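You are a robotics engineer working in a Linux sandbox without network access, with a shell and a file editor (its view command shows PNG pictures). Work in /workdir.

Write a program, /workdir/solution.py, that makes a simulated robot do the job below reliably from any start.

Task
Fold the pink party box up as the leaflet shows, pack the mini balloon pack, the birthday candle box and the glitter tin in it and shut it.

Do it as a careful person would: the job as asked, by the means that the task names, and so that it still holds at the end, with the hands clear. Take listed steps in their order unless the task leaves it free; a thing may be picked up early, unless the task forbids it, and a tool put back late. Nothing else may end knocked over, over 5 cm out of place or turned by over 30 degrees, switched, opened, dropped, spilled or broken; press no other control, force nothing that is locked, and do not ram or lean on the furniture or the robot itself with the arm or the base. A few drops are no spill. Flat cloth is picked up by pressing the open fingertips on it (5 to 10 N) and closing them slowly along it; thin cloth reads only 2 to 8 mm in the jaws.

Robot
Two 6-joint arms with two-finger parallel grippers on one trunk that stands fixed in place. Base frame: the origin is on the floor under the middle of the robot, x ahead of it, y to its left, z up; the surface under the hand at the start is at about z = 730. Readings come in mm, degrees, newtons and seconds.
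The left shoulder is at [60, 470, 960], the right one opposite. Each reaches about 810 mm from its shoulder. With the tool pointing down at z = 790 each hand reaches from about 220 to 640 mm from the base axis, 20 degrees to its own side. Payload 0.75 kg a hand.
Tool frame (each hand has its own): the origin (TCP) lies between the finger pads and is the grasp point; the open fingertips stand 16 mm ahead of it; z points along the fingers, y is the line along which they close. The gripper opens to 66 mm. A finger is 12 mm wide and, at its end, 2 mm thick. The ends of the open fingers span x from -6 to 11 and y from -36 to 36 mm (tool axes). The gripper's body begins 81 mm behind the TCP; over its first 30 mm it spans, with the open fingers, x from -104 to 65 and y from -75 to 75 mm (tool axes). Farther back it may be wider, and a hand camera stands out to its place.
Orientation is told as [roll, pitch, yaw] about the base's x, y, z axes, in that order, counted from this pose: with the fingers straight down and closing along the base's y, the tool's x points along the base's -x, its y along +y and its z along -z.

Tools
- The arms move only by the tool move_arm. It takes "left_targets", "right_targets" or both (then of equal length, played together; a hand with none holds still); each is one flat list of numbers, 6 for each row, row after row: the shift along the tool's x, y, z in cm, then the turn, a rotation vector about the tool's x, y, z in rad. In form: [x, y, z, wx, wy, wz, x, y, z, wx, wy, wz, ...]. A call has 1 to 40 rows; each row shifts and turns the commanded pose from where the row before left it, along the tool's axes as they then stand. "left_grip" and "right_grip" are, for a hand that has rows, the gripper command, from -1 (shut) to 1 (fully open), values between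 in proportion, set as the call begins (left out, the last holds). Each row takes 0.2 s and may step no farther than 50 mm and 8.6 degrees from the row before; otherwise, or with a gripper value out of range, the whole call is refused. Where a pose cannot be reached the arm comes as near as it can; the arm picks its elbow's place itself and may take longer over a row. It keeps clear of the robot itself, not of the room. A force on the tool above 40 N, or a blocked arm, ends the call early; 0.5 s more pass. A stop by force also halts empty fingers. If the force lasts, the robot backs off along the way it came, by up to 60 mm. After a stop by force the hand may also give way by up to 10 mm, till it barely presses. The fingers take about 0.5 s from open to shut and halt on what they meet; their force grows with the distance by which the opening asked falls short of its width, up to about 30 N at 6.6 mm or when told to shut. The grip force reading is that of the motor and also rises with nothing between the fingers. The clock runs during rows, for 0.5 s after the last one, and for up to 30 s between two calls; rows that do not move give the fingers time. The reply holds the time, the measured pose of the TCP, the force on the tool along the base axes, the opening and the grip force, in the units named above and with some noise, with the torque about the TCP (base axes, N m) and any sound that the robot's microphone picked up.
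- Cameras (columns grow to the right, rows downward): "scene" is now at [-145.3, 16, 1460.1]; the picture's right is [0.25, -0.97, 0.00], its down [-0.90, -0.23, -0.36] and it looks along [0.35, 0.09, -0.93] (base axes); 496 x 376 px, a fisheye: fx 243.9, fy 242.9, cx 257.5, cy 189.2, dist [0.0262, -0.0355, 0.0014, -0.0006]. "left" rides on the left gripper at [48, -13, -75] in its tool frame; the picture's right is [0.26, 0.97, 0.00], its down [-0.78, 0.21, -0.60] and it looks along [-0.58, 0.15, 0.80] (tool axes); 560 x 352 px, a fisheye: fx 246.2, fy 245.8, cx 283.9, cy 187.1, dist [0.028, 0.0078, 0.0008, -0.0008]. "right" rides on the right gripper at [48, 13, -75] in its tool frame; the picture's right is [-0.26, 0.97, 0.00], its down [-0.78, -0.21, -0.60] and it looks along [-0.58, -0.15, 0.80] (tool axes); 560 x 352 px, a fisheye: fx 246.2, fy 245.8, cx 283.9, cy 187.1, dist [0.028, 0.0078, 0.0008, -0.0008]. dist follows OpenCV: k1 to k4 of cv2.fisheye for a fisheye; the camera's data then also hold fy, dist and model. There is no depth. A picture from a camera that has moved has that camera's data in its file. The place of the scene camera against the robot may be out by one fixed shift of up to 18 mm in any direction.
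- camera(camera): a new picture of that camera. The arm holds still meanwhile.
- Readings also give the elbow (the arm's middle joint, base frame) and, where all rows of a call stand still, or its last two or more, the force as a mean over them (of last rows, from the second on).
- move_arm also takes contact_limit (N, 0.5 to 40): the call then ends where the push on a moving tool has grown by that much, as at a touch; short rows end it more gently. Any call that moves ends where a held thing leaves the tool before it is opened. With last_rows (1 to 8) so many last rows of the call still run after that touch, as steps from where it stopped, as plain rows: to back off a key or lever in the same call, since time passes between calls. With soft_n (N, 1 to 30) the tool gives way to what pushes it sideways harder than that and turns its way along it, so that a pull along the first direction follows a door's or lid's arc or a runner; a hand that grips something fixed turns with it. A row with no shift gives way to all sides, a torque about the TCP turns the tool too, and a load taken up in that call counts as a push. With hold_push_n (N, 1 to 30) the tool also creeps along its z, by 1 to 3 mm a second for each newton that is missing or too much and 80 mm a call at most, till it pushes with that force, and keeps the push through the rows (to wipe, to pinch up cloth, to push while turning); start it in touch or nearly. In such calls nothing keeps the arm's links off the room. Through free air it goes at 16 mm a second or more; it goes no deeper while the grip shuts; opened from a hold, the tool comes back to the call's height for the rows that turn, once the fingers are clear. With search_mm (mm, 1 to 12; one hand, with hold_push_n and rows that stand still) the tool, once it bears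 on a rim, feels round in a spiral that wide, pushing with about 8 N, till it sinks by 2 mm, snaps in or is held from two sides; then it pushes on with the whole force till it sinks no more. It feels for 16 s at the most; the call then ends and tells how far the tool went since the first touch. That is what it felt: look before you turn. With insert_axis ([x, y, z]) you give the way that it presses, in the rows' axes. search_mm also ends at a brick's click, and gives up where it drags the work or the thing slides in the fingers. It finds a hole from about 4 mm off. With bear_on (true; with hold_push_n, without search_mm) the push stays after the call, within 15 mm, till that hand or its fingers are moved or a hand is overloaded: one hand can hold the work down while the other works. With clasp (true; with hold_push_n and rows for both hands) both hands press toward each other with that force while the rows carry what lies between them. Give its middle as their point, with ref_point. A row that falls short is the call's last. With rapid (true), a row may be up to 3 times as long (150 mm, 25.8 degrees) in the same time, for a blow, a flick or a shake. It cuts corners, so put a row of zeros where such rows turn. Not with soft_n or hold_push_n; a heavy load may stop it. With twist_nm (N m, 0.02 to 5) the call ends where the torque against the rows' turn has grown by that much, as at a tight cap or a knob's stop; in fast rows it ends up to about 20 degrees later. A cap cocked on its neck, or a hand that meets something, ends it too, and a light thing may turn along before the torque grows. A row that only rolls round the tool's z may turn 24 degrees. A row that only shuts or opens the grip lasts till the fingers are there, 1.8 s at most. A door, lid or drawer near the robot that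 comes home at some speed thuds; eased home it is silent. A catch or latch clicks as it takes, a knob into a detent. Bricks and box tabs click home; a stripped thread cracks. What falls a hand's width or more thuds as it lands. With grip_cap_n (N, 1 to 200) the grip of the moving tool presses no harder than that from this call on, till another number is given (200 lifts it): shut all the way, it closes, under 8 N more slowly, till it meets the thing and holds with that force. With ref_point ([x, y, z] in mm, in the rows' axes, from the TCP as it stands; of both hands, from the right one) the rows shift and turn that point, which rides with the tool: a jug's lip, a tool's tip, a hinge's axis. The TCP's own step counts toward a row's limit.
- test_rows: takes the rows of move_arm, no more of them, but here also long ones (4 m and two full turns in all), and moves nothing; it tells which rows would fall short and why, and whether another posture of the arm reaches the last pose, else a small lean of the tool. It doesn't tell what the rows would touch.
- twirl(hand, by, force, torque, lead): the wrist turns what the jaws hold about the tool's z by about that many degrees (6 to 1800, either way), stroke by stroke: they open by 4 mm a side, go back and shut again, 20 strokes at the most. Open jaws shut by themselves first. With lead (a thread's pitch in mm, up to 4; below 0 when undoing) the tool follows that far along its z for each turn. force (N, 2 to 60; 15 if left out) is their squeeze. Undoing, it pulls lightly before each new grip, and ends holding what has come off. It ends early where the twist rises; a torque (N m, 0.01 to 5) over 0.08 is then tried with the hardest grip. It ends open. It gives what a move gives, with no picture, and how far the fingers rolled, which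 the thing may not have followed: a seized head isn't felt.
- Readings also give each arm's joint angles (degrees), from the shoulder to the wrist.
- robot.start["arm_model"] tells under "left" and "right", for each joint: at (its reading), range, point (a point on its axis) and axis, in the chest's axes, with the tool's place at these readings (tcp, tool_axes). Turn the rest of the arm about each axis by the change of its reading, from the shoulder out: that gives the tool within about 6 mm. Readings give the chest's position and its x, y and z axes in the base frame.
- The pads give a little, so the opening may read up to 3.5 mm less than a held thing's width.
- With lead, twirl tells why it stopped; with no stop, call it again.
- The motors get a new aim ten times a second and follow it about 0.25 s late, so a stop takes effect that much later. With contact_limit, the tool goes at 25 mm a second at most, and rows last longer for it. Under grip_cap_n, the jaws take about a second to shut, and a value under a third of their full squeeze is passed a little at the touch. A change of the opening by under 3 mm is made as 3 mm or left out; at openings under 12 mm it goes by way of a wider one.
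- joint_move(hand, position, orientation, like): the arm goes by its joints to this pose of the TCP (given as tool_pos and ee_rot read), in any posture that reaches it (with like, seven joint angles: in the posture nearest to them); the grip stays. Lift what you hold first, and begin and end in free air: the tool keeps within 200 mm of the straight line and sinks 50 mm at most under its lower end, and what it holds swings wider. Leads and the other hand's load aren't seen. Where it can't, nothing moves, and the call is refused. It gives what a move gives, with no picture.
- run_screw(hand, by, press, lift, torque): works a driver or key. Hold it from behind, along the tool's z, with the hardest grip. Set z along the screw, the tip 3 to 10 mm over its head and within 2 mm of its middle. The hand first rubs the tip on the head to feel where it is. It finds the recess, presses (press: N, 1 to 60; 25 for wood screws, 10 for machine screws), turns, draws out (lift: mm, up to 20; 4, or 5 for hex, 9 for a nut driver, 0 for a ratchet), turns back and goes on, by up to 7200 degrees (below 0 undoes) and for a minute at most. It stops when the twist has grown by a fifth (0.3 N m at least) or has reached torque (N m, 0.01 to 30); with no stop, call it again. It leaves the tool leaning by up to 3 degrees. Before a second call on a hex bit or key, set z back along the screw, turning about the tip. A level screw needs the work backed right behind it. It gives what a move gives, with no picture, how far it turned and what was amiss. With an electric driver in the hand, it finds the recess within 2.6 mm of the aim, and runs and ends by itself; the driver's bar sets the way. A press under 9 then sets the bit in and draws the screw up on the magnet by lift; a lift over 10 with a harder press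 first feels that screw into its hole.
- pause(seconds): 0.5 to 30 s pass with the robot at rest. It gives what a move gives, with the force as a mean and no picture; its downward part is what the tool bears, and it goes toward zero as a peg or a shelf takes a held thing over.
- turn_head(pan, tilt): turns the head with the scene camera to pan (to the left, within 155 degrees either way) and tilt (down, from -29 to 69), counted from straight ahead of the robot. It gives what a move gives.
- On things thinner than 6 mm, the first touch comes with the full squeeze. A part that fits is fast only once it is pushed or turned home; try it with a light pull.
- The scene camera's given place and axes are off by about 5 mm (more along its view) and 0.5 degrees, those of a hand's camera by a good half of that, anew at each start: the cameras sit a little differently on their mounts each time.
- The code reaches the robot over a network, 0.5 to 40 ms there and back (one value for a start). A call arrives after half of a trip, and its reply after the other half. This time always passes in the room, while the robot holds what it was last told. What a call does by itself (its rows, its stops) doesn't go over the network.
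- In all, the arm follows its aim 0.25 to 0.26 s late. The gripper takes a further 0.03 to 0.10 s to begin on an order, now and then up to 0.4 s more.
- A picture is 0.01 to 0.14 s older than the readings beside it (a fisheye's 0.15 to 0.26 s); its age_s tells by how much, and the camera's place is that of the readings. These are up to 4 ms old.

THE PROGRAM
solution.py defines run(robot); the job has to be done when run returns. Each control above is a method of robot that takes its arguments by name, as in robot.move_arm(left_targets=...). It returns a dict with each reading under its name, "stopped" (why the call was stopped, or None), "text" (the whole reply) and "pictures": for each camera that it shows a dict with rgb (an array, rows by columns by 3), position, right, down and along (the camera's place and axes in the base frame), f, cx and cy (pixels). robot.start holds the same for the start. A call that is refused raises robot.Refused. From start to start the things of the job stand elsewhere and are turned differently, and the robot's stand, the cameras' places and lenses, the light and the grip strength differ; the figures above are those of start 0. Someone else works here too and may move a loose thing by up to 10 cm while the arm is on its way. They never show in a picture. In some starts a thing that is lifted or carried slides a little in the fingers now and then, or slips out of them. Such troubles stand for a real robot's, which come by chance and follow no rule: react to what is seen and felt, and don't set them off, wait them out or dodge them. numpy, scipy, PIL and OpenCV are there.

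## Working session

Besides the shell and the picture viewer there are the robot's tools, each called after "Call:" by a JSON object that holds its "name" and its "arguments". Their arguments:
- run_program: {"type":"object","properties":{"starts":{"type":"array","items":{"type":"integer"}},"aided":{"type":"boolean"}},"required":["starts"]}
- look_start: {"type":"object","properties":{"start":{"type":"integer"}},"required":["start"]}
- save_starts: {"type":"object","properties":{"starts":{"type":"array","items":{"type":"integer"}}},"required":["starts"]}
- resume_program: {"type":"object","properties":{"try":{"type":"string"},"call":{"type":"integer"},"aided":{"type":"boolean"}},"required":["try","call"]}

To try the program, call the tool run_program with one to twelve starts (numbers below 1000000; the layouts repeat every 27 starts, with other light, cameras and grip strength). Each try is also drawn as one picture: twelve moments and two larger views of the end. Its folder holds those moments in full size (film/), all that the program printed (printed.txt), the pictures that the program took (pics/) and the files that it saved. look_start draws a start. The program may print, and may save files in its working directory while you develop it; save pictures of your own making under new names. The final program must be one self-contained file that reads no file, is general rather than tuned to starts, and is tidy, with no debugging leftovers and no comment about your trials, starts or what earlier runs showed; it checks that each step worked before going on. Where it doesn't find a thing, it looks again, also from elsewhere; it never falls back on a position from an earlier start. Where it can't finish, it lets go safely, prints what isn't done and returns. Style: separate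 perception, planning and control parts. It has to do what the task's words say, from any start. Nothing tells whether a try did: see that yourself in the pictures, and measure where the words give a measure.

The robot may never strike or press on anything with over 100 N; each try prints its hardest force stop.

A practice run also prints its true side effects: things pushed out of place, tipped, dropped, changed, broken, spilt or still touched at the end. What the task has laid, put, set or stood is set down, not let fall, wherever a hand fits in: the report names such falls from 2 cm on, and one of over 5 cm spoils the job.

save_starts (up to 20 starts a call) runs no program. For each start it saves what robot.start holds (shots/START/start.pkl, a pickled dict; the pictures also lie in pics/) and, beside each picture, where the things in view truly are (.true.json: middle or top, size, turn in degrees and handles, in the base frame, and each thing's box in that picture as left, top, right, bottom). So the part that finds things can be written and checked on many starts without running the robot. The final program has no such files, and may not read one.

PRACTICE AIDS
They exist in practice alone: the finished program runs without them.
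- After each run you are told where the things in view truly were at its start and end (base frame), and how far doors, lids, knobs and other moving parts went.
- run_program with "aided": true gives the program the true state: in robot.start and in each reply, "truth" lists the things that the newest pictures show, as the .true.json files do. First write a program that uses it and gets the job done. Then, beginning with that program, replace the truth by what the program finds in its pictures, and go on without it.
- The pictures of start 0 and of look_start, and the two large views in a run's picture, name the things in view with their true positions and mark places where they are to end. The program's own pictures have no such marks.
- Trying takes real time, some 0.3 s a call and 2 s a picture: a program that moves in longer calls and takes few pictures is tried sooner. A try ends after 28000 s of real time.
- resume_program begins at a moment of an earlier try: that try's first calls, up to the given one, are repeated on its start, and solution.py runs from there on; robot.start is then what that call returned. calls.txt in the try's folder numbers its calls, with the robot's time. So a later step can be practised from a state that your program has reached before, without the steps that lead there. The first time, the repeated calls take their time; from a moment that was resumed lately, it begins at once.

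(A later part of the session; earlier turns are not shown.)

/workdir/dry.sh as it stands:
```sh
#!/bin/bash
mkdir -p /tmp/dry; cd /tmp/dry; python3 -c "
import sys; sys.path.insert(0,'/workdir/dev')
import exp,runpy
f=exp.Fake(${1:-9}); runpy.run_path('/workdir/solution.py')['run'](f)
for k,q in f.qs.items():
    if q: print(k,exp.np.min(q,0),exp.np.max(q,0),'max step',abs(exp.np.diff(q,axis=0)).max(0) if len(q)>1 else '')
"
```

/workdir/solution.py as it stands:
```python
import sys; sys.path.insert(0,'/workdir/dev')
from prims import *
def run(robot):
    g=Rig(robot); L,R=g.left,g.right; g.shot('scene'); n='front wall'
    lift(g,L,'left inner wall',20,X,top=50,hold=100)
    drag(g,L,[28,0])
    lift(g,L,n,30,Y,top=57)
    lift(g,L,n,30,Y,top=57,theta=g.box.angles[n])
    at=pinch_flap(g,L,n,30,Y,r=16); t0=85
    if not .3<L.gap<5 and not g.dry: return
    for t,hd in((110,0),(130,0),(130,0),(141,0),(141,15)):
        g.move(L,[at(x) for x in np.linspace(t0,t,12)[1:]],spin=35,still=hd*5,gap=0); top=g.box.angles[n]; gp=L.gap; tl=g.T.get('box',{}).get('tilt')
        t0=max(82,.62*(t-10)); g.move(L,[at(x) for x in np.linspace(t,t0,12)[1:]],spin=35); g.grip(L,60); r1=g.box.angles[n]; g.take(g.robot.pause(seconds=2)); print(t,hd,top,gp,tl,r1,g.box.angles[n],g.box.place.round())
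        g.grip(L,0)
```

```bash
cd /workdir; cat src/geom.py src/kinematics.py src/control.py src/box.py src/plan.py
```

```text
import numpy as np
import cv2
from scipy.ndimage import map_coordinates
from scipy.optimize import least_squares
from scipy.spatial.transform import Rotation

# ---------------------------------------------------------------------------
# Geometry. Lengths are in mm, angles in degrees, poses are 4 x 4 matrices.
# ---------------------------------------------------------------------------

X, Y, Z = np.eye(3)
FINGERS_DOWN = np.diag([-1.0, 1.0, -1.0])


class Trouble(Exception):
    """A step did not work out."""


def unit(v):
    v = np.asarray(v, float)
    return v / (np.linalg.norm(v, axis=-1, keepdims=True) + 1e-12)


def turn(axis, angle):
    x, y, z = unit(axis)
    k = np.array([[0, -z, y], [z, 0, -x], [-y, x, 0]])
    a = np.radians(angle)
    return np.eye(3) + np.sin(a) * k + (1 - np.cos(a)) * k @ k


def from_rotvec(v):
    return turn(v, np.linalg.norm(v))


def to_rotvec(r):
    return np.degrees(cv2.Rodrigues(np.ascontiguousarray(r))[0].ravel())


def pose(position=(0, 0, 0), rotation=None):
    t = np.eye(4)
    t[:3, 3] = position
    if rotation is not None:
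        t[:3, :3] = rotation
    return t


def inverse(t):
    return pose(-t[:3, :3].T @ t[:3, 3], t[:3, :3].T)


def apply(t, points):
    return np.asarray(points, float) @ t[:3, :3].T + t[:3, 3]


def hinge(point, axis, angle):
    r = turn(axis, angle)
    return pose(np.asarray(point, float) - r @ point, r)


def raised(hand, height):
    return pose(height * Z) @ hand


def backed(hand, distance):
    return hand @ pose(-distance * Z)


def blend(a, b, f):
    r = a[:3, :3] @ from_rotvec(f * to_rotvec(a[:3, :3].T @ b[:3, :3]))
    return pose(a[:3, 3] + f * (b[:3, 3] - a[:3, 3]), r)


def gap_between(a, b):
    """Distance and angle between two poses."""
    return (np.linalg.norm(a[:3, 3] - b[:3, 3]),
            np.linalg.norm(to_rotvec(a[:3, :3].T @ b[:3, :3])))


def from_rpy(rpy):
    return Rotation.from_euler("xyz", rpy, degrees=True).as_matrix() @ FINGERS_DOWN


def to_rpy(r):
    return Rotation.from_matrix(r @ FINGERS_DOWN).as_euler("xyz", degrees=True)


def heading(t):
    return np.degrees(np.arctan2(t[1, 0], t[0, 0]))


def wrap(angle, period=360.0):
    return (angle + period / 2) % period - period / 2
from geom import *

# ---------------------------------------------------------------------------
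# Arm model
# ---------------------------------------------------------------------------

JOINTS = [0, 1, 3, 4, 5, 6]
LINK_MASS = (0.8, 0.32, 0.41, 0.12, 0.75)


class Chain:
    """The joints of one arm as the motors know them."""

    def __init__(self, start, side):
        model = start["arm_model"][side]
        chest = np.array(start["chest position"], float) * Z
        self.home = np.array(model["at"], float)[JOINTS]
        self.limits = np.array(model["range"], float)[JOINTS]
        self.points = np.array(model["point"], float)[JOINTS] + chest
        self.axes = unit(np.array(model["axis"], float)[JOINTS])
        axes = Rotation.from_matrix(np.array(model["tool_axes"]).T).as_matrix()
        self.tool = pose(np.array(model["tcp"]) + chest, axes)
        self.cross = np.array([np.cross(np.eye(3), a) for a in self.axes])
        self.cross2 = self.cross @ self.cross

    def links(self, q):
        """Tool pose, joint points and joint axes."""
        a = np.radians(q - self.home)[:, None, None]
        turns = np.eye(3) + np.sin(a) * self.cross + (1 - np.cos(a)) * self.cross2
        r, t = np.eye(3), np.zeros(3)
        points, axes = np.empty((6, 3)), np.empty((6, 3))
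        for i in range(6):
            points[i], axes[i] = r @ self.points[i] + t, r @ self.axes[i]
            r = r @ turns[i]
            t = points[i] - r @ self.points[i]
        return pose(t, r) @ self.tool, points, axes

    def forward(self, q):
        return self.links(q)[0]

    def solve(self, target, q):
        """Joint angles near q for a tool pose, or None."""
        q = np.array(q, float)
        for _ in range(30):
            tool, points, axes = self.links(q)
            shift = target[:3, 3] - tool[:3, 3]
            spin = to_rotvec(target[:3, :3] @ tool[:3, :3].T)
            if np.abs(shift).max() < 0.01 and np.abs(spin).max() < 0.005:
                return q
            jacobian = np.vstack([np.radians(np.cross(axes, tool[:3, 3] - points).T), axes.T])
            step = np.linalg.solve(jacobian.T @ jacobian + 1e-6 * np.eye(6), jacobian.T @ np.r_[shift, spin])
            q += step * min(1.0, 25.0 / np.abs(step).max())
        return None

    def posture(self, target):
        """Joint angles for a tool pose with the elbow up and the wrist bent forward, or None."""
        wrist = apply(target, apply(inverse(self.tool), self.points[4])) - self.points[1]
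        swing = np.degrees(np.arctan2(wrist[1], wrist[0])) * self.axes[0, 2]
        home = self.points[4] - self.points[1]
        q = self.home.copy()
        q[0] += swing - np.degrees(np.arctan2(home[1], home[0])) * self.axes[0, 2]
        q[1:5] = 30, 90, 0, 60
        q[5] += wrap(to_rotvec(self.forward(q)[:3, :3].T @ target[:3, :3])[2])
        q = self.solve(target, q)
        if q is None:
            return None
        if wrap(q[4]) < 0:
            q[3:] = q[3] + 180, -q[4], q[5] + 180
        return wrap(q)

    def within(self, q, margin=2.0):
        return bool((q > self.limits[:, 0] + margin).all() and (q < self.limits[:, 1] - margin).all())

    def load(self, q, force=(0, 0, 0), point=(0, 0, 0)):
        """Torque about each joint (N m) of the arm's weight and of a force on a point of the tool."""
        tool, p, axes = self.links(q)
        centres = [(p[1] + p[2]) / 2, (p[2] + p[3]) / 2, (p[3] + p[4]) / 2,
                   p[4] + 45 * tool[:3, 2], apply(tool, [-10, 0, -100])]
        torque = (np.cross(apply(tool, point) - p, force) * axes).sum(1)
        for link, (mass, centre) in enumerate(zip(LINK_MASS, centres), 1):
            lever = centre - p[:link + 1]
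            torque[:link + 1] += 9.81 * mass * (lever[:, 0] * axes[:link + 1, 1] - lever[:, 1] * axes[:link + 1, 0])
        return torque / 1000
from kinematics import *

# ---------------------------------------------------------------------------
# Control. A hand's pose is that of the point between the ends of its fingers.
# ---------------------------------------------------------------------------

TIP = pose([2.5, 0, 16])
OPENING = 66.0
SAG = np.array([0.15, 0.152, 0.135, 0.85, 0.85, 0.85])
DEAD_BAND = np.array([0.27, 0.0, 0.48, 0.18, 0.16, 0.38])
DEAD_BAND_BY_LOAD = np.array([0.0, 0.093, 0.0, 0.0, 0.0, 0.0])
PUSH_GAIN = 1.3
ROW_TIME = 0.2


def camera_mount(side):
    m = 1 if side == "left" else -1
    axes = np.array([[0.2560 * m, 0.9667, 0], [-0.7757, 0.2054 * m, -0.5968], [-0.5769, 0.1528 * m, 0.8024]])
    return pose([48, -13 * m, -75], Rotation.from_matrix(axes.T).as_matrix())


class Arm:
    """One arm: its calibration, its state and the rows that drive it."""

    def __init__(self, start, side):
        self.side = side
        self.chain = Chain(start, side)
        self.mount = camera_mount(side)
        self.errors = np.zeros(15)
        self.joints = self.chain.home.copy()
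        self.read(start)
        self.resync()

    def hand_at(self, q, errors=None):
        """True hand pose for joint readings. Errors: joint zeros, shoulder shift, camera shift and turn."""
        e = self.errors if errors is None else errors
        return pose(e[6:9]) @ self.chain.forward(q + e[:6]) @ TIP

    def camera_at(self, q, errors=None):
        e = self.errors if errors is None else errors
        mount = pose(e[9:12], from_rotvec(e[12:15])) @ pose(rotation=self.mount[:3, :3])
        return self.hand_at(q, e) @ inverse(TIP) @ pose(self.mount[:3, 3]) @ mount

    def joints_for(self, hand, seed=None):
        """Joint readings for a hand pose, next to the seed if one is given; None if out of reach."""
        tool = pose(-self.errors[6:9]) @ hand @ inverse(TIP)
        q = self.chain.posture(tool) if seed is None else self.chain.solve(tool, seed + self.errors[:6])
        if q is None or not self.chain.within(q - self.errors[:6]):
            return None
        return q - self.errors[:6]

    @property
    def hand(self):
        return self.hand_at(self.joints)

    @property
    def goal(self):
        return self.hand_at(self.aim)

    def read(self, reply):
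        s = self.side
        self.reading = pose(reply[s + "_tool_pos"], from_rpy(reply[s + "_ee_rot"]))
        rough = np.array(reply[s + "_joint angles"], float)[JOINTS]
        fine = self.chain.solve(self.reading, rough)
        self.joints = rough if fine is None or np.abs(fine - rough).max() > 1 else fine
        self.gap = reply[s + "_finger_gap"]
        self.force = np.array(reply.get(s + "_mean force", reply[s + "_contact_force"]), float)

    def resync(self):
        """The robot has set its command so that the arm stays; how exactly is not known."""
        self.command = self.chain.forward(self.joints - SAG * self.chain.load(self.joints))
        self.command_known = False
        self.aim = self.joints.copy()
        self.lead = np.zeros(6)
        self.trim = np.zeros(6)
        self.push, self.push_point = np.zeros(3), np.zeros(3)

    def drive(self, q):
        """The row that takes the joints to q, given their sag and their friction."""
        self.lead = np.clip(self.lead + (q - self.aim) / 0.15, -1, 1)
        self.aim = q
        weight, load = self.chain.load(q), self.chain.load(q, -PUSH_GAIN * self.push, apply(TIP, self.push_point))
        if self.push.any():
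            self.lead[1] = np.sign(weight - load)[1]
        band = DEAD_BAND + DEAD_BAND_BY_LOAD * np.abs(weight)
        return self.row_to(self.chain.forward(q + self.trim - SAG * load + band * self.lead))

    def row_to(self, command):
        step = inverse(self.command) @ command
        self.command = command
        return [*(step[:3, 3] / 10), *np.radians(to_rotvec(step[:3, :3]))]


class Body:
    """Both arms, moved by hand poses in the base frame."""

    def __init__(self, robot):
        self.robot = robot
        self.left, self.right = Arm(robot.start, "left"), Arm(robot.start, "right")
        self.heard = ""

    def take(self, reply):
        self.left.read(reply)
        self.right.read(reply)
        self.heard += reply.get("text", "")
        return reply

    def wake(self, arm):
        """Makes the commanded pose known; the hand has to be in free air."""
        q = arm.joints
        command = arm.chain.forward(q - SAG * arm.chain.load(q))
        self.take(self.robot.joint_move(hand=arm.side, position=command[:3, 3].tolist(),
                                        orientation=to_rpy(command[:3, :3]).tolist()))
        arm.resync()
        arm.command, arm.command_known, arm.aim = command, True, q

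    def play(self, arm, path, gap=None, still=0, **options):
        """Runs through joint positions, a row each. Returns why it stopped early, or None."""
        path = list(path) + [path[-1]] * still
        if gap is not None:
            options[arm.side + "_grip"] = float(np.clip(2 * gap / OPENING - 1, -1, 1))
        for first in range(0, len(path), 40):
            rows = [float(v) for q in path[first:first + 40] for v in arm.drive(q)]
            reply = self.take(self.robot.move_arm(**{arm.side + "_targets": rows}, **options))
            if reply["stopped"] or "out of reach" in reply["text"]:
                arm.resync()
                return reply["stopped"] or "out of reach"
        return None

    @staticmethod
    def line(arm, *poses, speed=110, spin=30):
        """Joint positions along straight lines through the poses."""
        path, here = [arm.aim], arm.goal
        for target in poses:
            distance, angle = gap_between(here, target)
            rows = max(1, int(np.ceil(max(distance / speed, angle / spin) / ROW_TIME)))
            for row in range(1, rows + 1):
                path.append(arm.joints_for(blend(here, target, row / rows), path[-1]))
                if path[-1] is None:
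                    raise Trouble(f"the {arm.side} arm does not reach {np.round(target[:3, 3])}")
            here = target
        return path[1:]

    def move(self, arm, poses, speed=110, spin=30, **options):
        return self.play(arm, self.line(arm, *poses, speed=speed, spin=spin), **options)

    def swing(self, arm, target, **options):
        """To a pose by the joints, in free air."""
        if not arm.command_known:
            self.wake(arm)
        end = arm.joints_for(target)
        if end is None:
            raise Trouble(f"the {arm.side} arm does not reach {np.round(target[:3, 3])}")
        probe = [arm.chain.forward(q) for q in np.linspace(arm.aim, end, 11)]
        distance, angle = 10 * np.max([gap_between(a, b) for a, b in zip(probe, probe[1:])], axis=0)
        rows = int(np.ceil(max(distance / 35, angle / 6.8, np.abs(end - arm.aim).max() / 8, 1)))
        arm.trim[:] = 0
        return self.play(arm, np.linspace(arm.aim, end, rows + 1)[1:], **options)

    def grip(self, arm, gap, still=2, **options):
        return self.play(arm, [arm.aim], gap=gap, still=still, **options)

    def glide(self, arm, target, away=9 * Z, **options):
        """Comes to a pose exactly: no joint turns back on the last stretch, and the error on the way is taken up."""
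        end = arm.joints_for(target, arm.aim)
        near = None if end is None else arm.joints_for(pose(away) @ target, end)
        if near is None:
            raise Trouble(f"the {arm.side} arm does not reach {np.round(target[:3, 3])}")
        step = np.where(near < end, -1, 1) * np.maximum(np.abs(near - end), 0.4)
        stopped = self.play(arm, self.line(arm, arm.hand_at(end + 2.5 * step)) + [end + 1.7 * step, end + step], **options)
        if stopped:
            return stopped
        arm.trim += np.clip(arm.aim - arm.joints, -1, 1)
        return self.play(arm, [end + step / 2, end], **options)

    def press(self, arm, contact, force, point=(0, 0, 0)):
        """Comes down on a surface and bears on it. Returns how much higher the surface was than thought."""
        self.glide(arm, contact)
        arm.push, arm.push_point = -force * Z, np.array(point, float)
        self.play(arm, [arm.aim])
        height = (apply(arm.hand, point) - apply(contact, point))[2]
        if abs(height) > 0.7:
            self.move(arm, [raised(contact, height)])
        return height

    def let_up(self, arm, poses, **options):
        """Stops pushing and moves on."""
        arm.push = np.zeros(3)
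        return self.move(arm, poses, **options)
from geom import *

# ---------------------------------------------------------------------------
# The box. Its frame lies on the table under the middle of the floor, with x
# towards the lid. Outlines and creases are those of the flat blank.
# ---------------------------------------------------------------------------

TABLE = 730.0
CARD = 3.0
LEFT, RIGHT = 1, -1
SIDE_NAME = {LEFT: "left", RIGHT: "right"}


class Panel:
    """A piece of card. `crease` is a point of its crease, `out` points from there across the panel."""

    def __init__(self, parent, crease, out, outline):
        self.parent = parent
        self.crease = np.array([*crease, CARD / 2])
        self.out = np.array([*out, 0.0])
        self.axis = np.cross(self.out, Z)
        self.outline = np.array(outline, float)
        self.length = ((self.outline - self.crease[:2]) @ self.out[:2]).max()


def both_halves(half):
    return half + [(x, -y) for x, y in reversed(half) if y]


def cut_panels():
    panels = {
        "floor": Panel(None, (0, 0), (1, 0), both_halves([(-51.5, 83.3), (51.5, 83.3)])),
        "front wall": Panel("floor", (-51.5, 0), (-1, 0), both_halves(
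            [(-98, 0), (-101, 7), (-107.3, 10), (-107.3, 80), (-51.5, 80)])),
        "back wall": Panel("floor", (51.5, 0), (1, 0), both_halves([(51.5, 80), (106.4, 80)])),
        "lid": Panel("back wall", (106.4, 0), (1, 0), both_halves([(106.4, 72), (206.2, 72)])),
        "tuck flap": Panel("lid", (206.2, 0), (1, 0), both_halves(
            [(206.2, 67.7), (235, 67.7), (243, 66), (249.4, 61.8), (253.7, 55.3), (255.2, 47.7)])),
    }
    ear = [(54.5, 80), (54.5, 127.7), (89.5, 127.7), (104.5, 100), (104.5, 80)]
    for m, side in SIDE_NAME.items():
        for name, parent, y, outline in (
                ("front ear", "front wall", 80, [(-x, y) for x, y in ear]),
                ("back ear", "back wall", 80, ear),
                ("outer wall", "floor", 83.3, [(-53, 83.3), (-53, 138.3), (53, 138.3), (53, 83.3)]),
                ("wall top", side + " outer wall", 138.3, [(-49.3, 138.3), (-49.3, 145), (49.3, 145), (49.3, 138.3)]),
                ("inner wall", side + " wall top", 145, [(-49.3, 145), (-46.3, 199), (46.3, 199), (49.3, 145)]),
                ("lid wing", "lid", 72, [(109, 72), (122.7, 98.5), (135, 108.2), (152, 118.3), (184, 118.3), (199, 72)])):
            panels[f"{side} {name}"] = Panel(parent, (0, m * y), (0, m), [(x, m * y) for x, y in outline])
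    return panels


PANELS = cut_panels()


class Box:
    """Where the box stands and how far each crease is folded."""

    def __init__(self, x, y, yaw, angles=None):
        self.place = np.array([x, y, yaw], float)
        self.angles = {name: 0.0 for name in PANELS if name != "floor"}
        self.angles.update(angles or {})

    @property
    def frame(self):
        return pose([*self.place[:2], TABLE], turn(Z, self.place[2]))

    def folded(self, changes):
        return Box(*self.place, {**self.angles, **changes})

    def frames(self):
        """For each panel, the pose that takes points of the flat blank to the room."""
        frames = {"floor": self.frame}
        for name, angle in self.angles.items():
            panel = PANELS[name]
            frames[name] = frames[panel.parent] @ hinge(panel.crease, panel.axis, angle)
        return frames
from box import *

# ---------------------------------------------------------------------------
# Planning: hand poses for the moves that fold the box
# ---------------------------------------------------------------------------


def hand_pose(point, pointing, camera):
    """The fingers point along `pointing`; the small camera is on the side of `camera`."""
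    z = unit(pointing)
    y = unit(np.cross(z, camera))
    return pose(point, np.column_stack([np.cross(y, z), y, z]))


def lean(tilt, toward):
    """Downward, tilted towards a heading."""
    return turn(Z, toward) @ turn(Y, -tilt) @ -Z


def edge_lift(box, name, along, camera, inset):
    """One fingertip presses inside the crease, the other stands at the flap's edge; the hand rolls about the first."""
    panel = PANELS[name]
    pivot = panel.crease - panel.out * inset + panel.axis * along + CARD / 2 * Z

    def at(roll, height, gap):
        return box.frame @ pose(pivot + height * Z, turn(panel.axis, roll)) @ hand_pose(panel.out * gap / 2, -Z, camera)
    return at


def hold_down(box, side, x=0.0, y=115.0, tilt=35.0):
    """Shut fingers on a flat side flap, coming from that side."""
    return box.frame @ hand_pose([x, side * y, CARD], lean(tilt, -90 * side), -Z)


def edge_point(box, name, along):
    """A point of the outer lower edge of a flap, in the box's frame."""
    panel = PANELS[name]
    flat = panel.crease + panel.out * panel.length + panel.axis * along - CARD / 2 * Z
    return apply(inverse(box.frame) @ box.frames()[name], flat)
```

```bash
cd /workdir; cat dev/prims.py dev/rig.py dev/exp.py dev/clear.py
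```

```text
from rig import *
def tips(g,a,name):
    P=PANELS[name]; h=inverse(g.box.frame)@a.hand; t=sorted([apply(h,[1.2,s*a.gap/2,0])-P.crease+1.5*Z for s in(1,-1)],key=lambda p:p@P.out)
    return 'A%.1f/%.1f B%.1f/%.1f F%.0f'%(-t[0]@P.out,t[0][2],t[1]@P.out-P.length,t[1][2],a.force[2])
def lift(g,a,name,along,camera,top=50,cap=13,F=20,length=None,v=True,hold=2,theta=0,err=None):
    P=PANELS[name]; Lg=length or P.length; B=g.box.frame[:3,:3]; out=B@P.out; th=np.radians(theta)
    inset=max(min(9,(65.3-Lg*np.cos(th))*.55),min(16,60-Lg*np.cos(th))); h=Lg*np.sin(th); W=inset+Lg*np.cos(th)-h*.09
    at=edge_lift(g.box,name,along,camera,inset); H=at(-2.65+(err[2] if err is not None else 0),0,65.3); H=H if err is None else pose([err[0],err[1],0])@H; sA=-np.sign(H[:3,1]@out)
    g.check('lift '+name,a,[at(-2,.5,66),at(top,.5,62)],66)
    g.swing(a,raised(H,45+h),gap=66,grip_cap_n=200); z=g.press(a,H,F)
    p1=tips(g,a,name)
    if v and not g.dry: print('land z%.1f'%z,tips(g,a,name))
    g.move(a,[pose(out*(65.3-W)/2)@a.goal],gap=0,grip_cap_n=cap,still=6)
    p2=tips(g,a,name)+' g%.1f'%g.last.get('left_gripper_force',0)
    if v and not g.dry: print('pinch',tips(g,a,name),a.gap)
    if not g.dry: W=a.gap
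    H=a.hand; pivot=apply(H,[1.2,sA*W/2,0]); a.aim=a.joints.copy(); a.trim[:]=0
    def at(r): return hinge(pivot,B@P.axis,r)@H@pose([0,sA*inset*(np.cos(th)-np.cos(th+np.radians(r*1.1)))/2,0])
    a.push_point=np.array([1.2,sA*W/2,0])
    g.move(a,[at(r) for r in np.linspace(0,top,int(top/6)+2)[1:]],spin=40,still=hold,grip_cap_n=10)
    if err is not None:
        if not g.dry: print(along,cap,np.round(err,1),p1,'|',p2,'|',g.box.angles[name],round(a.gap-W,1))
        g.move(a,[at(0)]); g.let_up(a,[raised(a.goal,8),raised(a.goal,30)],gap=66,grip_cap_n=200); return
    if v and not g.dry: print('roll',tips(g,a,name),a.gap,g.box.angles[name])
    g.move(a,[at(r) for r in np.linspace(top,top-18,4)[1:]],spin=40); E=a.goal
    g.let_up(a,[raised(E,6),raised(E,14),raised(E,60)],gap=66,grip_cap_n=200); g.assume(**{name:theta+top-15}); g.show('off',a,name)
    if g.box.angles[name]<8: raise Trouble('lift failed')
def along_flap(b,name,along,r,camera):
    P=PANELS[name]; return b.frames()[name]@hand_pose(P.crease+P.out*r+P.axis*along,-P.out,camera)
def pinch_flap(g,a,name,along,camera,phi=85,gap=60,r=12):
    b=g.box; P=PANELS[name]; e=edge_point(b,name,along); d=turn(P.axis,phi)@P.out
    c=P.crease+P.axis*along; c=c+P.out*max(0,(e-c)@P.out+3-gap/2)
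    H=b.frame@hand_pose(c+d*r,-d,camera)
    g.check('pf',a,[H],gap)
    g.swing(a,raised(H,70),gap=gap); g.move(a,[H]); g.show('by',a,name)
    g.move(a,[raised(H,1)],gap=0,grip_cap_n=200,still=3); g.show('pinch',a,name); H=raised(H,1)
    c=apply(b.frame,c); ax=b.frame[:3,:3]@P.axis
    return lambda t: hinge(c,ax,t-phi)@H
def sweep(g,a,name,along,camera,states,gap,preload=4,names=(),n=4):
    out=PANELS[name].out; P=[]
    e=edge_point(g.box,name,along)[2]-5
    def at(p): return g.box.frame@hand_pose(p-out*gap/2,-Z,camera)
    p0=edge_point(g.box,name,along)-e*Z
    for b in states: P.append(at(edge_point(b,name,along)-e*Z-preload*out))
    g.check('sweep '+name,a,P,gap,states)
    g.swing(a,at(p0+8*out+70*Z),gap=gap); g.glide(a,at(p0+8*out)); g.show('by',a,*names)
    for i in range(0,len(P),n): g.move(a,P[i:i+n],speed=70); g.show('sw',a,*names)
    return P[-1]
def hold(g,a,H):
    g.check('hold',a,[H],0); g.swing(a,raised(H,120),gap=0); z=g.press(a,raised(H,4),14); g.show('hold%.1f'%z,a)
def shift(g,a,v,**k): g.let_up(a,[pose(g.box.frame[:3,:3]@np.array(v,float))@a.goal],**k)
def drag(g,a,v):
    H=g.box.frame@hand_pose([40,0,3],-Z,-Y); g.swing(a,raised(H,50),gap=66); g.press(a,H,8)
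    g.move(a,[pose(np.r_[v,0])@a.goal],speed=50); g.let_up(a,[raised(a.hand,50)]); g.assume(g.box.place+np.r_[v,0]); g.show('drag',a)
import sys; sys.path[:0]=['/workdir/dev','/workdir/src']
from exp import Logged,CAL,Fake,shots,readlog
from control import *
from plan import *
import clear
def short(n): return ''.join(w[0] for w in n.split()) if ' ' in n else n
class Rig(Body):
    """start-9 calibration + true state"""
    def __init__(s,robot,resumed=False):
        s.dry=isinstance(robot,Fake); s.T={}; s.last={}; super().__init__(Logged(robot))
        for a in(s.left,s.right): a.errors=np.array(CAL[a.side],float)
        s.box=None; s.truth(robot.start)
    def take(s,o):
        super().take(o); s.truth(o); s.last=o
        if o.get('stopped'): print('STOP',o['stopped'][:110])
        t=o.get('text','')
        for w in('click','thud','crack','out of reach'):
            if w in t: print('HEARD',t[max(0,t.find(w)-40):t.find(w)+130].replace('\n',' '))
        return o
    def truth(s,o):
        if 'truth' not in o or (s.dry and s.box): return
        t=o['truth']; t=t['things'] if isinstance(t,dict) else t
        s.T={x['name'].replace('pink party ','').replace('box ',''):x for x in t}
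        ang=dict(s.box.angles) if s.box else {}; ang.update({n:x['now'] for n,x in s.T.items() if n in PANELS})
        p=s.T['box']['centre'][:2]+[s.T['box']['yaw']+90] if 'box' in s.T else s.box.place
        N=[n for n in s.T if n in PANELS and 'ear' not in n and 'wing' not in n]
        def res(x):
            F=Box(*x,ang).frames(); return np.concatenate([(apply(F[n],PANELS[n].crease)-s.T[n]['pivot'])[:2] for n in N]+[(x-p)*[1,1,.5]])
        s.box=Box(*least_squares(res,np.array(p,float)).x,ang)
    def press(s,a,c,f,point=(0,0,0)):
        if not s.dry: return super().press(a,c,f,point)
        s.move(a,[c]); return 0
    def glide(s,a,t,away=9*Z,**k):
        return s.move(a,[t],**k) if s.dry else super().glide(a,t,away,**k)
    def shot(s,cam):
        o=s.robot.camera(camera=cam); s.truth(o); A={a.side:a for a in(s.left,s.right)}
        s.robot.note('shot',cam=cam,hands={n:a.hand for n,a in A.items()},cams={n:a.camera_at(a.joints) for n,a in A.items()},gaps={n:a.gap for n,a in A.items()},joints={n:a.joints for n,a in A.items()},box=(s.box.place,s.box.angles))
    def show(s,lab,a,*names):
        if s.dry: return
        B=s.box.frame; h=inverse(B)@a.hand; f=lambda v,p=1:'['+' '.join('%.*f'%(p,x) for x in v)+']'
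        print(lab,f(h[:3,3]),'e',f(B[:3,:3].T@(a.hand-a.goal)[:3,3]),'g%.0f'%a.gap,'F',f(B[:3,:3].T@a.force,0),' '.join('%s=%.0f%s'%(short(n),s.box.angles[n],'' if n in s.T else '?') for n in names),f(s.box.place,0),'t%s'%s.T.get('box',{}).get('tilt'))
    def assume(s,place=None,**k):
        if s.dry: s.box=Box(*(s.box.place if place is None else place),{**s.box.angles,**{n.replace('_',' '):v for n,v in k.items()}})
    def check(s,lab,a,poses,gap,boxes=None,lim=8):
        if not s.dry: return
        out={}; o=s.right if a is s.left else s.left; d=1e9; Q=[]
        for i,h in enumerate(poses):
            for k,v in clear.clearance(boxes[i] if boxes else s.box,h,gap,lim).items(): out[k]=min(v,out.get(k,99))
            q=a.joints_for(h)
            if q is None: print('  NO IK',i); continue
            Q.append(q); d=min(d,clear.between(a,q,gap,o,o.aim,o.gap))
        print(lab,clear.fmt(out),'| arms %.0f'%d,'| q',np.min(Q,0).round(),np.max(Q,0).round())
"""development helpers: calibrated rig for start 9"""
import sys; sys.path[:0]=['/workdir/dev','/workdir/src']
from base import Logged, readlog
from control import *
np.set_printoptions(suppress=True,linewidth=200,precision=1)
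CAL={'left':[.38,.06,.22,-.58,1.5,3.23,7.33,.96,1.16,-2.33,1.37,3.64,.24,-.03,-.03],'right':[-.3,-.38,.25,.75,-.84,2.5,-4.68,-1.68,.61,-.48,1.21,-1.64,-.3,0,0]}
class Rig:
    def __init__(s,robot):
        s.robot=robot=Logged(robot); s.arms={}
        for side in('left','right'):
            a=s.arms[side]=Arm(robot.start,side); a.errors=np.array(CAL[side],float)
        s.L,s.R=s.arms['left'],s.arms['right']; s.T={}; s.take(robot.start)
    def sync(s,a):
        p=a.reading[:3,3]+[0,0,3]; r=to_rpy(a.reading[:3,:3]); o=s.robot.joint_move(hand=a.side,position=p.tolist(),orientation=r.tolist()); s.take(o); a.resync(); a.command=pose(p,from_rpy(r))
    def take(s,o):
        if 'left_tool_pos' in o:
            for a in s.arms.values(): a.read(o)
        if 'truth' in o:
            t=o['truth']; t=t['things'] if isinstance(t,dict) else t
            s.T={x['name'].replace('pink party ','').replace('box ',''):x for x in t}
    def move(s,paths,grip={},speed=100,spin=35,still=0,**k):
        """paths: arm -> list of poses"""
        Q={}
        n=max(len(p) for p in paths.values()); cur={a:a.goal for a in paths}; q={a:a.aim for a in paths}
        for a in paths: Q[a]=[]
        for i in range(n):
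            m=1
            for a,p in paths.items():
                d,an=gap_between(cur[a],p[min(i,len(p)-1)]); m=max(m,int(np.ceil(max(d/speed,an/spin)/ROW_TIME)))
            for a,p in paths.items():
                t=p[min(i,len(p)-1)]
                for j in range(1,m+1):
                    q[a]=a.joints_for(blend(cur[a],t,j/m),q[a])
                    if q[a] is None: raise Trouble('reach %s %d %s'%(a.side,i,t))
                    Q[a].append(q[a])
                cur[a]=t
        for a in Q: Q[a]+=[Q[a][-1]]*still
        N=len(next(iter(Q.values())))
        for i in range(0,N,40):
            args=dict(k)
            for a in Q:
                args[a.side+'_targets']=[float(x) for qq in Q[a][i:i+40] for x in a.drive(qq)]
                if a in grip: args[a.side+'_grip']=float(np.clip(grip[a]/33-1,-1,1))
            o=s.robot.move_arm(**args); s.take(o)
            if o['stopped']:
                print('STOP',o['stopped'][:150])
                for a in Q: a.resync()
                return o
        return o
    def go(s,a,*poses,grip=None,**k): return s.move({a:list(poses)},{} if grip is None else {a:grip},**k)
    def shot(s,cam):
        o=s.robot.camera(camera=cam); s.take(o)
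        s.robot.note('shot',cam=cam,hands={n:a.hand for n,a in s.arms.items()},cams={n:a.camera_at(a.joints) for n,a in s.arms.items()},gaps={n:a.gap for n,a in s.arms.items()})
        return o['pictures'][cam]
def down(p,yaw=0,tilt=0,toward=0):
    """hand pose: fingers down, turned by yaw, then leaned so that the fingers point toward that heading"""
    return pose(p,turn(turn(Z,toward+90)@X,-tilt)@turn(Z,yaw)@FINGERS_DOWN)
def jump(g,a,hand,like=None):
    t=pose(-a.errors[6:9])@hand@inverse(TIP); q=a.chain.solve(t,(a.aim if like is None else np.array(like,float)))-a.errors[:6]; c=a.chain.forward(q-SAG*a.chain.load(q))
    o=g.robot.joint_move(hand=a.side,position=c[:3,3].tolist(),orientation=to_rpy(c[:3,:3]).tolist(),like=np.insert(q,2,0).tolist()); g.take(o); a.resync(); a.command=c; a.aim=q
    return q
class Fake:
    """kinematic stand-in for dry runs"""
    Refused=Exception
    def __init__(s,n=9):
        import pickle,json
        s.start=pickle.load(open('/workdir/shots/%d/start.pkl'%n,'rb')); s.o=dict(s.start,text=''); s.C={k:Chain(s.start,k) for k in('left','right')}
        T={t['name']:t for c in('scene','left','right') for t in json.load(open('/workdir/shots/%d/pics/000_%s.true.json'%(n,c)))['things']}; s.start['truth']=s.o['truth']=list(T.values())
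        s.q={k:c.home.copy() for k,c in s.C.items()}; s.cmd={k:c.forward(c.home) for k,c in s.C.items()}; s.qs={k:[] for k in s.C}
    def upd(s,k):
        q=s.C[k].solve(s.cmd[k],s.q[k]); s.q[k]=s.q[k] if q is None else q; q=s.q[k]+SAG*s.C[k].load(s.q[k]); t=s.C[k].forward(q); s.qs[k].append(q)
        s.o[k+'_tool_pos']=t[:3,3].tolist(); s.o[k+'_ee_rot']=to_rpy(t[:3,:3]).tolist(); s.o[k+'_joint angles']=np.insert(q,2,0).tolist()
    def move_arm(s,**a):
        for k in s.C:
            for r in np.reshape(a.get(k+'_targets',[]),(-1,6)):
                assert np.linalg.norm(r[:3])<=5*(3 if a.get('rapid') else 1) and np.degrees(np.linalg.norm(r[3:]))<=8.6*(3 if a.get('rapid') else 1),r
                s.cmd[k]=s.cmd[k]@pose(r[:3]*10,from_rotvec(np.degrees(r[3:]))); s.upd(k)
            if k+'_grip' in a: s.o[k+'_finger_gap']=(a[k+'_grip']+1)*33
        return dict(s.o)
    def joint_move(s,hand,position,orientation,like=None):
        s.cmd[hand]=pose(position,from_rpy(orientation))
        if like: s.q[hand]=np.array(like)[JOINTS]
        s.upd(hand); return dict(s.o)
    def camera(s,camera): return dict(s.o)
    def pause(s,seconds): return dict(s.o)
    def turn_head(s,**k): return dict(s.o)
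def shots(run):
    out=[]
    for n,tag,name,k,o in readlog(run):
        if name=='camera': pic=o['pictures'][k['camera']]; last=o; num=n
        if name=='note:shot':
            c=dict(pic)
            if k['cam'] in k['cams']:
                t=k['cams'][k['cam']]; c['position']=t[:3,3]; c['right'],c['down'],c['along']=t[:3,:3].T
            c.update(k,truth=last.get('truth'),num=num,tag=tag); out.append(c)
    return out
def boxframe(g):
    t=g.T['box']; return pose(t['centre'][:2]+[730],turn(Z,t['yaw']+90))
def show(g,B,a,lab,*names):
    h=inverse(B)@a.hand; t=g.T.get('box',{})
    print(lab,'tip',h[:3,3],'gap',a.gap,'F',B[:3,:3].T@a.force,'|',' '.join('%s=%s'%(n,g.T[n]['now'] if n in g.T else '?') for n in names),'|',t.get('centre'),t.get('yaw'),t.get('tilt'))
"""clearance model (development only)"""
import sys; sys.path[:0]=['/workdir/dev','/workdir/src']
from box import *
from scipy.spatial import cKDTree
def loft(secs,d):
    """secs: (z,x0,x1,y0,y1) -> surface points"""
    P=[]
    for a,b in zip(secs,secs[1:]):
        for f in np.linspace(0,1,int(abs(a[0]-b[0])/d)+2):
            z,x0,x1,y0,y1=np.array(a)*(1-f)+np.array(b)*f
            xs=np.linspace(x0,x1,int((x1-x0)/d)+2); ys=np.linspace(y0,y1,int((y1-y0)/d)+2)
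            cap=(f==0 and a is secs[0]) or (f==1 and b is secs[-1])
            P+=[(x,y,z) for x in xs for y in ys if cap or x in(x0,x1) or y in(y0,y1)]
    return np.array(P)
FING=loft([(0,-3.5,6,0,2),(-20,-11,11,1.7,10),(-40,-18.5,17,3.5,17),(-60,-26,22,5,24),(-72,-32,25,6,28),(-88,-30,24,6,28)],3)
BODY={'rail':loft([(-88,-24,15,-76,76),(-116,-24,15,-76,76)],6),'cam':loft([(-95,15,63,-25,25),(-118,15,63,-25,25)],6),
      'motor':loft([(-110,-40,25,-20,20),(-160,-40,25,-25,25),(-245,-32,32,-32,32)],8),'d405':loft([(-113,-105,-75,-24,24),(-145,-120,-40,-24,24),(-163,-100,-40,-24,24)],7)}
def parts(gap):
    return {'f+':FING+[0,gap/2,0],'f-':(FING+[0,gap/2,0])*[1,-1,1],**BODY}
def sd2(poly,p):
    a=poly; b=np.roll(poly,-1,0); e=b-a; w=p[:,None]-a; t=np.clip((w*e).sum(2)/(e*e).sum(1),0,1); d=np.linalg.norm(w-t[...,None]*e,axis=2).min(1)
    c=((a[:,1]>p[:,None,1])!=(b[:,1]>p[:,None,1]))&(p[:,None,0]<e[:,0]*(p[:,None,1]-a[:,1])/(e[:,1]+1e-9)+a[:,0])
    return np.where(c.sum(1)%2,-d,d)
def clearance(box,hand,gap,lim=8,skip=()):
    out={}; F=box.frames() if box else {}
    for pn,P in parts(gap).items():
        W=apply(hand,P)
        out[pn,'table']=W[:,2].min()-TABLE
        out[pn,'platform']=np.hypot(np.maximum(W[:,0]-177,0),np.maximum(W[:,2]-837,0)).min()-8
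        for n,f in F.items():
            q=apply(inverse(f),W); dz=abs(q[:,2]-1.5)-1.5; o=PANELS[n].outline; m=(dz<lim)&(q[:,:2]>o.min(0)-lim).all(1)&(q[:,:2]<o.max(0)+lim).all(1)
            if not m.any(): continue
            d=sd2(o,q[m,:2]); dz=dz[m]
            out[pn,n]=np.where(d<0,np.where(dz<-1,d,dz),np.hypot(d,np.maximum(dz,0))).min()
    return {k:v for k,v in out.items() if v<lim and k[1] not in skip}
def cloud(arm,q,gap):
    h=arm.hand_at(q); _,p,_=arm.chain.links(q); P=[apply(h,x[::2]) for x in parts(gap).values()]
    S=np.array([[1,0,0],[-1,0,0],[0,1,0],[0,-1,0],[0,0,1],[0,0,-1]])*32
    for a,b in((p[4],p[2]),):
        for f in np.linspace(0,1,12): P.append(a+f*(b-a)+S)
    return np.vstack(P)
def between(a,qa,ga,b,qb,gb): return cKDTree(cloud(a,qa,ga)).query(cloud(b,qb,gb))[0].min()
def fmt(c): return ' '.join('%s/%s:%.0f'%(a,''.join(w[0] for w in b.split()) if ' ' in b else b,v) for (a,b),v in sorted(c.items(),key=lambda kv:kv[1]))
```

```bash
cd /workdir; sed -i "s/lift(g,L,'left inner wall',20,X,top=50,hold=100)/lift(g,L,'left inner wall',20,-X,top=50,hold=100)/" solution.py; ./dry.sh; ls v | head -50; cat shots/9/pics/000_scene.true.json | head -c 5000
```

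```text
lift left inner wall f-/low:-5 f-/table:0 f-/lwt:0 f+/table:1 f+/liw:6 f-/liw:6 | arms 314 | q [ 12.  25. 106. -39.  28.   4.] [ 39.  41. 126.   5.  72.  60.]
lift front wall f+/floor:-16 f+/table:0 f-/table:1 f-/fw:5 f+/fw:5 | arms 287 | q [ 27.  24.  80.  -2.  26. -75.] [ 43.  54. 127.  22.  98. -49.]
lift front wall f+/floor:-27 f+/table:0 f-/table:1 | arms 287 | q [ 26.  25.  77.  -2.  27. -75.] [ 42.  56. 125.  22.  99. -50.]
pf  | arms 278 | q [ 41.  23. 124.  -6.  27. -47.] [ 41.  23. 124.  -6.  27. -47.]
110 0 84 0.0 0 84 84 [386. 220.  -2.]
130 0 84 0.0 0 84 84 [386. 220.  -2.]
130 0 84 0.0 0 84 84 [386. 220.  -2.]
141 0 84 0.0 0 84 84 [386. 220.  -2.]
141 15 84 0.0 0 84 84 [386. 220.  -2.]
left [ 11.3  10.8  75.8 -38.1  24.4 -75.8] [ 43.9  56.5 128.2  21.7  94.5 122.4] max step [ 3.9  5.8  6.5 11.   7.2 13.5]
a.png
all.png
mosaic.npy
s0_left.png
s0_right.png
s0_scene.png
{"time_s": 0.0, "things": [{"name": "pink party box", "centre": [358.0, 220.0, 731.0], "size": [166.0, 103.0, 3.0], "yaw": -92.0, "tilt": 0, "foot_top_z": [730.0, 733.0], "box": [134, 202, 178, 238]}, {"name": "mini balloon pack", "centre": [347.0, -141.0, 747.0], "size": [56.0, 72.0, 16.0], "yaw": 90.0, "tilt": 0, "foot_top_z": [739.0, 755.0], "box": [239, 185, 260, 206]}, {"name": "pink party box inside", "top": [362.0, 220.0, 733.0], "size": [122.0, 76.0], "yaw": -92.0}, {"name": "birthday candle box", "centre": [517.0, -151.0, 747.0], "size": [40.0, 68.0, 16.0], "yaw": 83.0, "tilt": 0, "foot_top_z": [739.0, 755.0], "box": [234, 154, 246, 170]}, {"name": "glitter tin", "centre": [432.0, -146.0, 747.0], "size": [44.0, 44.0, 17.0], "yaw": 86.0, "tilt": 0, "foot_top_z": [739.0, 756.0], "box": [239, 172, 250, 184]}, {"name": "pink party box back wall", "centre": [437.0, 218.0, 731.0], "moves":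 "turns", "axis": [-0.03, -1.0, 0.0], "pivot": [410.0, 219.0, 731.0], "now": -0.0, "shut_open": [90.0, 0.0], "box": [135, 192, 174, 213]}, {"name": "pink party box right back ear", "centre": [433.0, 116.0, 731.0], "handles": [[429.0, 99.0, 731.0]], "moves": "turns", "axis": [-1.0, 0.03, 0.0], "pivot": [436.0, 138.0, 731.0], "now": 0.0, "shut_open": [90.0, 0.0], "box": [172, 192, 186, 203]}, {"name": "pink party box front wall", "centre": [280.0, 222.0, 731.0], "moves": "turns", "axis": [0.03, 1.0, 0.0], "pivot": [307.0, 222.0, 731.0], "now": 0.0, "shut_open": [90.0, 0.0], "box": [135, 225, 179, 253]}, {"name": "pink party box right outer wall", "centre": [355.0, 109.0, 731.0], "moves": "turns", "axis": [-1.0, 0.03, 0.0], "pivot": [356.0, 137.0, 731.0], "now": -0.0, "shut_open": [90.0, 0.0], "box": [175, 199, 192, 227]}, {"name": "pink party box left back ear", "centre": [439.0, 320.0, 731.0], "handles": [[436.0, 337.0, 731.0]], "moves": "turns", "axis": [1.0, -0.03, 0.0], "pivot": [440.0, 298.0, 731.0], "now": 0.0, "shut_open": [90.0, 0.0], "box": [124, 201, 135, 214]}, {"name": "pink party box left outer wall", "centre": [362.0, 331.0, 731.0], "moves": "turns", "axis": [1.0, -0.03, 0.0], "pivot": [361.0, 303.0, 731.0], "now": -0.0, "shut_open": [90.0, 0.0], "box": [120, 212, 136, 240]}, {"name": "pink party box lid", "centre": [515.0, 215.0, 731.0], "moves": "turns", "axis": [-0.03, -1.0, 0.0], "pivot": [465.0, 217.0, 731.0], "now": -0.0, "shut_open": [90.0, 0.0], "box": [137, 173, 171, 201]}, {"name": "pink party box right wall top", "centre": [354.0, 78.0, 731.0], "moves": "turns", "axis": [-1.0, 0.03, 0.0], "pivot": [354.0, 82.0, 731.0], "now": -0.0, "shut_open": [90.0, 0.0]}, {"name": "pink party box right front ear", "centre": [278.0, 120.0, 731.0], "handles": [[281.0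, 103.0, 731.0]], "moves": "turns", "axis": [-1.0, 0.03, 0.0], "pivot": [276.0, 143.0, 731.0], "now": -0.0, "shut_open": [90.0, 0.0], "box": [176, 225, 191, 241]}, {"name": "pink party box left wall top", "centre": [362.0, 362.0, 731.0], "moves": "turns", "axis": [1.0, -0.03, 0.0], "pivot": [362.0, 358.0, 731.0], "now": -0.0, "shut_open": [90.0, 0.0], "box": [120, 216, 124, 239]}, {"name": "pink party box right lid wing", "centre": [513.0, 124.0, 731.0], "handles": [[523.0, 105.0, 731.0]], "moves": "turns", "axis": [-1.0, 0.03, 0.0], "pivot": [511.0, 144.0, 731.0], "now": 0.0, "shut_open": [90.0, 0.0], "box": [170, 174, 181, 192]}]}
```

View /workdir/start0/pics/000_scene.png

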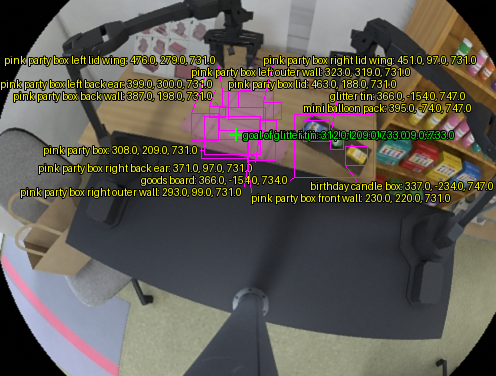

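Call:
{"name": "run_program", "arguments": {"starts": [9], "aided": true}}

```text
start 9: the program ran to its end; ended at 148 s after 64 calls; force stops 0; side effects: partybox front is still touched; picture: runs/033_start9/film.png
truly, at the start (base frame, mm): pink party box middle [358.0, 220.0, 731.0], turned -92.0 degrees; mini balloon pack middle [347.0, -141.0, 747.0], turned 90.0 degrees; pink party box inside top [362.0, 220.0, 733.0], turned -92.0 degrees; birthday candle box middle [517.0, -151.0, 747.0], turned 83.0 degrees; glitter tin middle [432.0, -146.0, 747.0], turned 86.0 degrees; pink party box back wall middle [437.0, 218.0, 731.0], turned to -0.0 degrees (shut 90.0, open 0.0); pink party box right back ear middle [433.0, 116.0, 731.0], turned to 0.0 degrees (shut 90.0, open 0.0); pink party box front wall middle [280.0, 222.0, 731.0], turned to 0.0 degrees (shut 90.0, open 0.0); pink party box right outer wall middle [355.0, 109.0, 731.0], turned to -0.0 degrees (shut 90.0, open 0.0); pink party box left back ear middle [439.0, 320.0, 731.0], turned to 0.0 degrees (shut 90.0, open 0.0); pink party box left outer wall middle [362.0, 331.0, 731.0], turned to -0.0 degrees (shut 90.0, open 0.0); pink party box lid middle [515.0, 215.0, 731.0], turned to -0.0 degrees (shut 90.0, open 0.0); pink party box right wall top middle [354.0, 78.0, 731.0], turned to -0.0 degrees (shut 90.0, open 0.0); pink party box right front ear middle [278.0, 120.0, 731.0], turned to -0.0 degrees (shut 90.0, open 0.0); pink party box left wall top middle [362.0, 362.0, 731.0], turned to -0.0 degrees (shut 90.0, open 0.0); pink party box right lid wing middle [513.0, 124.0, 731.0], turned to 0.0 degrees (shut 90.0, open 0.0)
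truly, at the end (base frame, mm): pink party box middle [371.0, 214.0, 732.0], turned -91.0 degrees; mini balloon pack middle [347.0, -141.0, 747.0], turned 90.0 degrees; pink party box inside top [375.0, 214.0, 733.0], turned -91.0 degrees; birthday candle box middle [517.0, -151.0, 747.0], turned 83.0 degrees; glitter tin middle [432.0, -146.0, 747.0], turned 86.0 degrees; pink party box front wall middle [315.0, 215.0, 759.0], turned to 81.5 degrees (shut 90.0, open 0.0); pink party box left front ear middle [317.0, 318.0, 758.0], turned to -1.1 degrees (shut 90.0, open 0.0); pink party box left outer wall middle [373.0, 325.0, 732.0], turned to 0.0 degrees (shut 90.0, open 0.0); pink party box right front ear middle [313.0, 113.0, 757.0], turned to -1.1 degrees (shut 90.0, open 0.0); pink party box left wall top middle [373.0, 356.0, 732.0], turned to 0.5 degrees (shut 90.0, open 0.0); pink party box back wall middle [450.0, 213.0, 732.0], turned to 0.0 degrees (shut 90.0, open 0.0); pink party box right outer wall middle [369.0, 103.0, 731.0], turned to 0.2 degrees (shut 90.0, open 0.0); pink party box left inner wall middle [374.0, 383.0, 745.0], turned to 28.2 degrees (shut 90.0, open 0.0); pink party box left back ear middle [450.0, 315.0, 732.0], turned to 0.4 degrees (shut 90.0, open 0.0); pink party box right wall top middle [368.0, 73.0, 732.0], turned to 0.0 degrees (shut 90.0, open 0.0); pink party box right back ear middle [446.0, 111.0, 732.0], turned to 0.5 degrees (shut 90.0, open 0.0)
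truly, parts that move: pink party box back wall turns from 90 (shut) to 0 (open) degrees: -0 at the start, -0 to 0.2 on the way, 0 at the end; pink party box right back ear turns from 90 (shut) to 0 (open) degrees: 0 at the start, 0 to 0.5 on the way, 0.5 at the end; pink party box front wall turns from 90 (shut) to 0 (open) degrees: 0 at the start, 0 to 139.7 on the way, 81.5 at the end; pink party box right outer wall turns from 90 (shut) to 0 (open) degrees: -0 at the start, -0 to 0.3 on the way, 0.2 at the end; pink party box left back ear turns from 90 (shut) to 0 (open) degrees: 0 at the start, 0 to 0.4 on the way, 0.4 at the end; pink party box left outer wall turns from 90 (shut) to 0 (open) degrees: -0 at the start, -0.2 to 0.3 on the way, 0 at the end; pink party box lid turns from 90 (shut) to 0 (open) degrees: -0 at the start, -0 to -0 on the way, 0 at the end; pink party box right wall top turns from 90 (shut) to 0 (open) degrees: -0 at the start, -0 to -0 on the way, 0 at the end
land z-0.2 A6.6/2.6 B5.3/-0.2 F19
pinch A6.3/2.5 B-0.9/-0.2 F19 59.4
roll A4.2/3.6 B-22.0/42.5 F23 53.1 53.1
off [22.3 168.1 76.4] e [0.7 3.0 -0.3] g66 F [-1 0 -5] liw=29 [358 220 -2] t0
drag [40.6 -1.8 51.4] e [0.1 -0.5 -1.9] g66 F [2 -0 -5]  [379 216 -2] t0
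land z0.7 A4.6/3.6 B5.2/0.8 F25
pinch A1.7/3.2 B-0.8/0.6 F24 56.7
roll A2.1/3.6 B-26.0/47.2 F30 54.0 58.3
off [-77.1 31.6 79.5] e [-4.2 0.8 -0.1] g65 F [-2 0 -6] fw=26 [374 216 -1] t0
land z0.3 A10.2/3.2 B-0.3/0.4 F25
pinch A9.0/3.1 B-9.3/0.6 F28 55.5
roll A9.4/4.7 B-49.2/25.8 F21 26.4 115.3
off [-72.0 31.0 78.1] e [-5.0 0.6 0.1] g66 F [-1 -0 -6] fw=60 [370 215 -1] t0
by [-55.6 30.1 17.2] e [-0.4 0.1 -0.3] g60 F [1 -0 3] fw=60 [370 215 -1] t0
pinch [-53.7 30.4 19.3] e [-0.2 -0.4 0.9] g2 F [2 -2 -0] fw=84 [369 215 -1] t0
110 0 108.7 1.8 0 59.9 59.9 [370. 215.  -1.]
130 0 128.9 1.8 0 65.9 65.9 [370. 214.  -1.]
130 0 128.5 1.8 0 68.7 68.7 [371. 213.  -1.]
141 0 137.9 2.1 0 73.4 73.4 [371. 213.  -1.]
141 15 139.7 1.8 0 82.5 82.5 [370. 214.  -1.]
```

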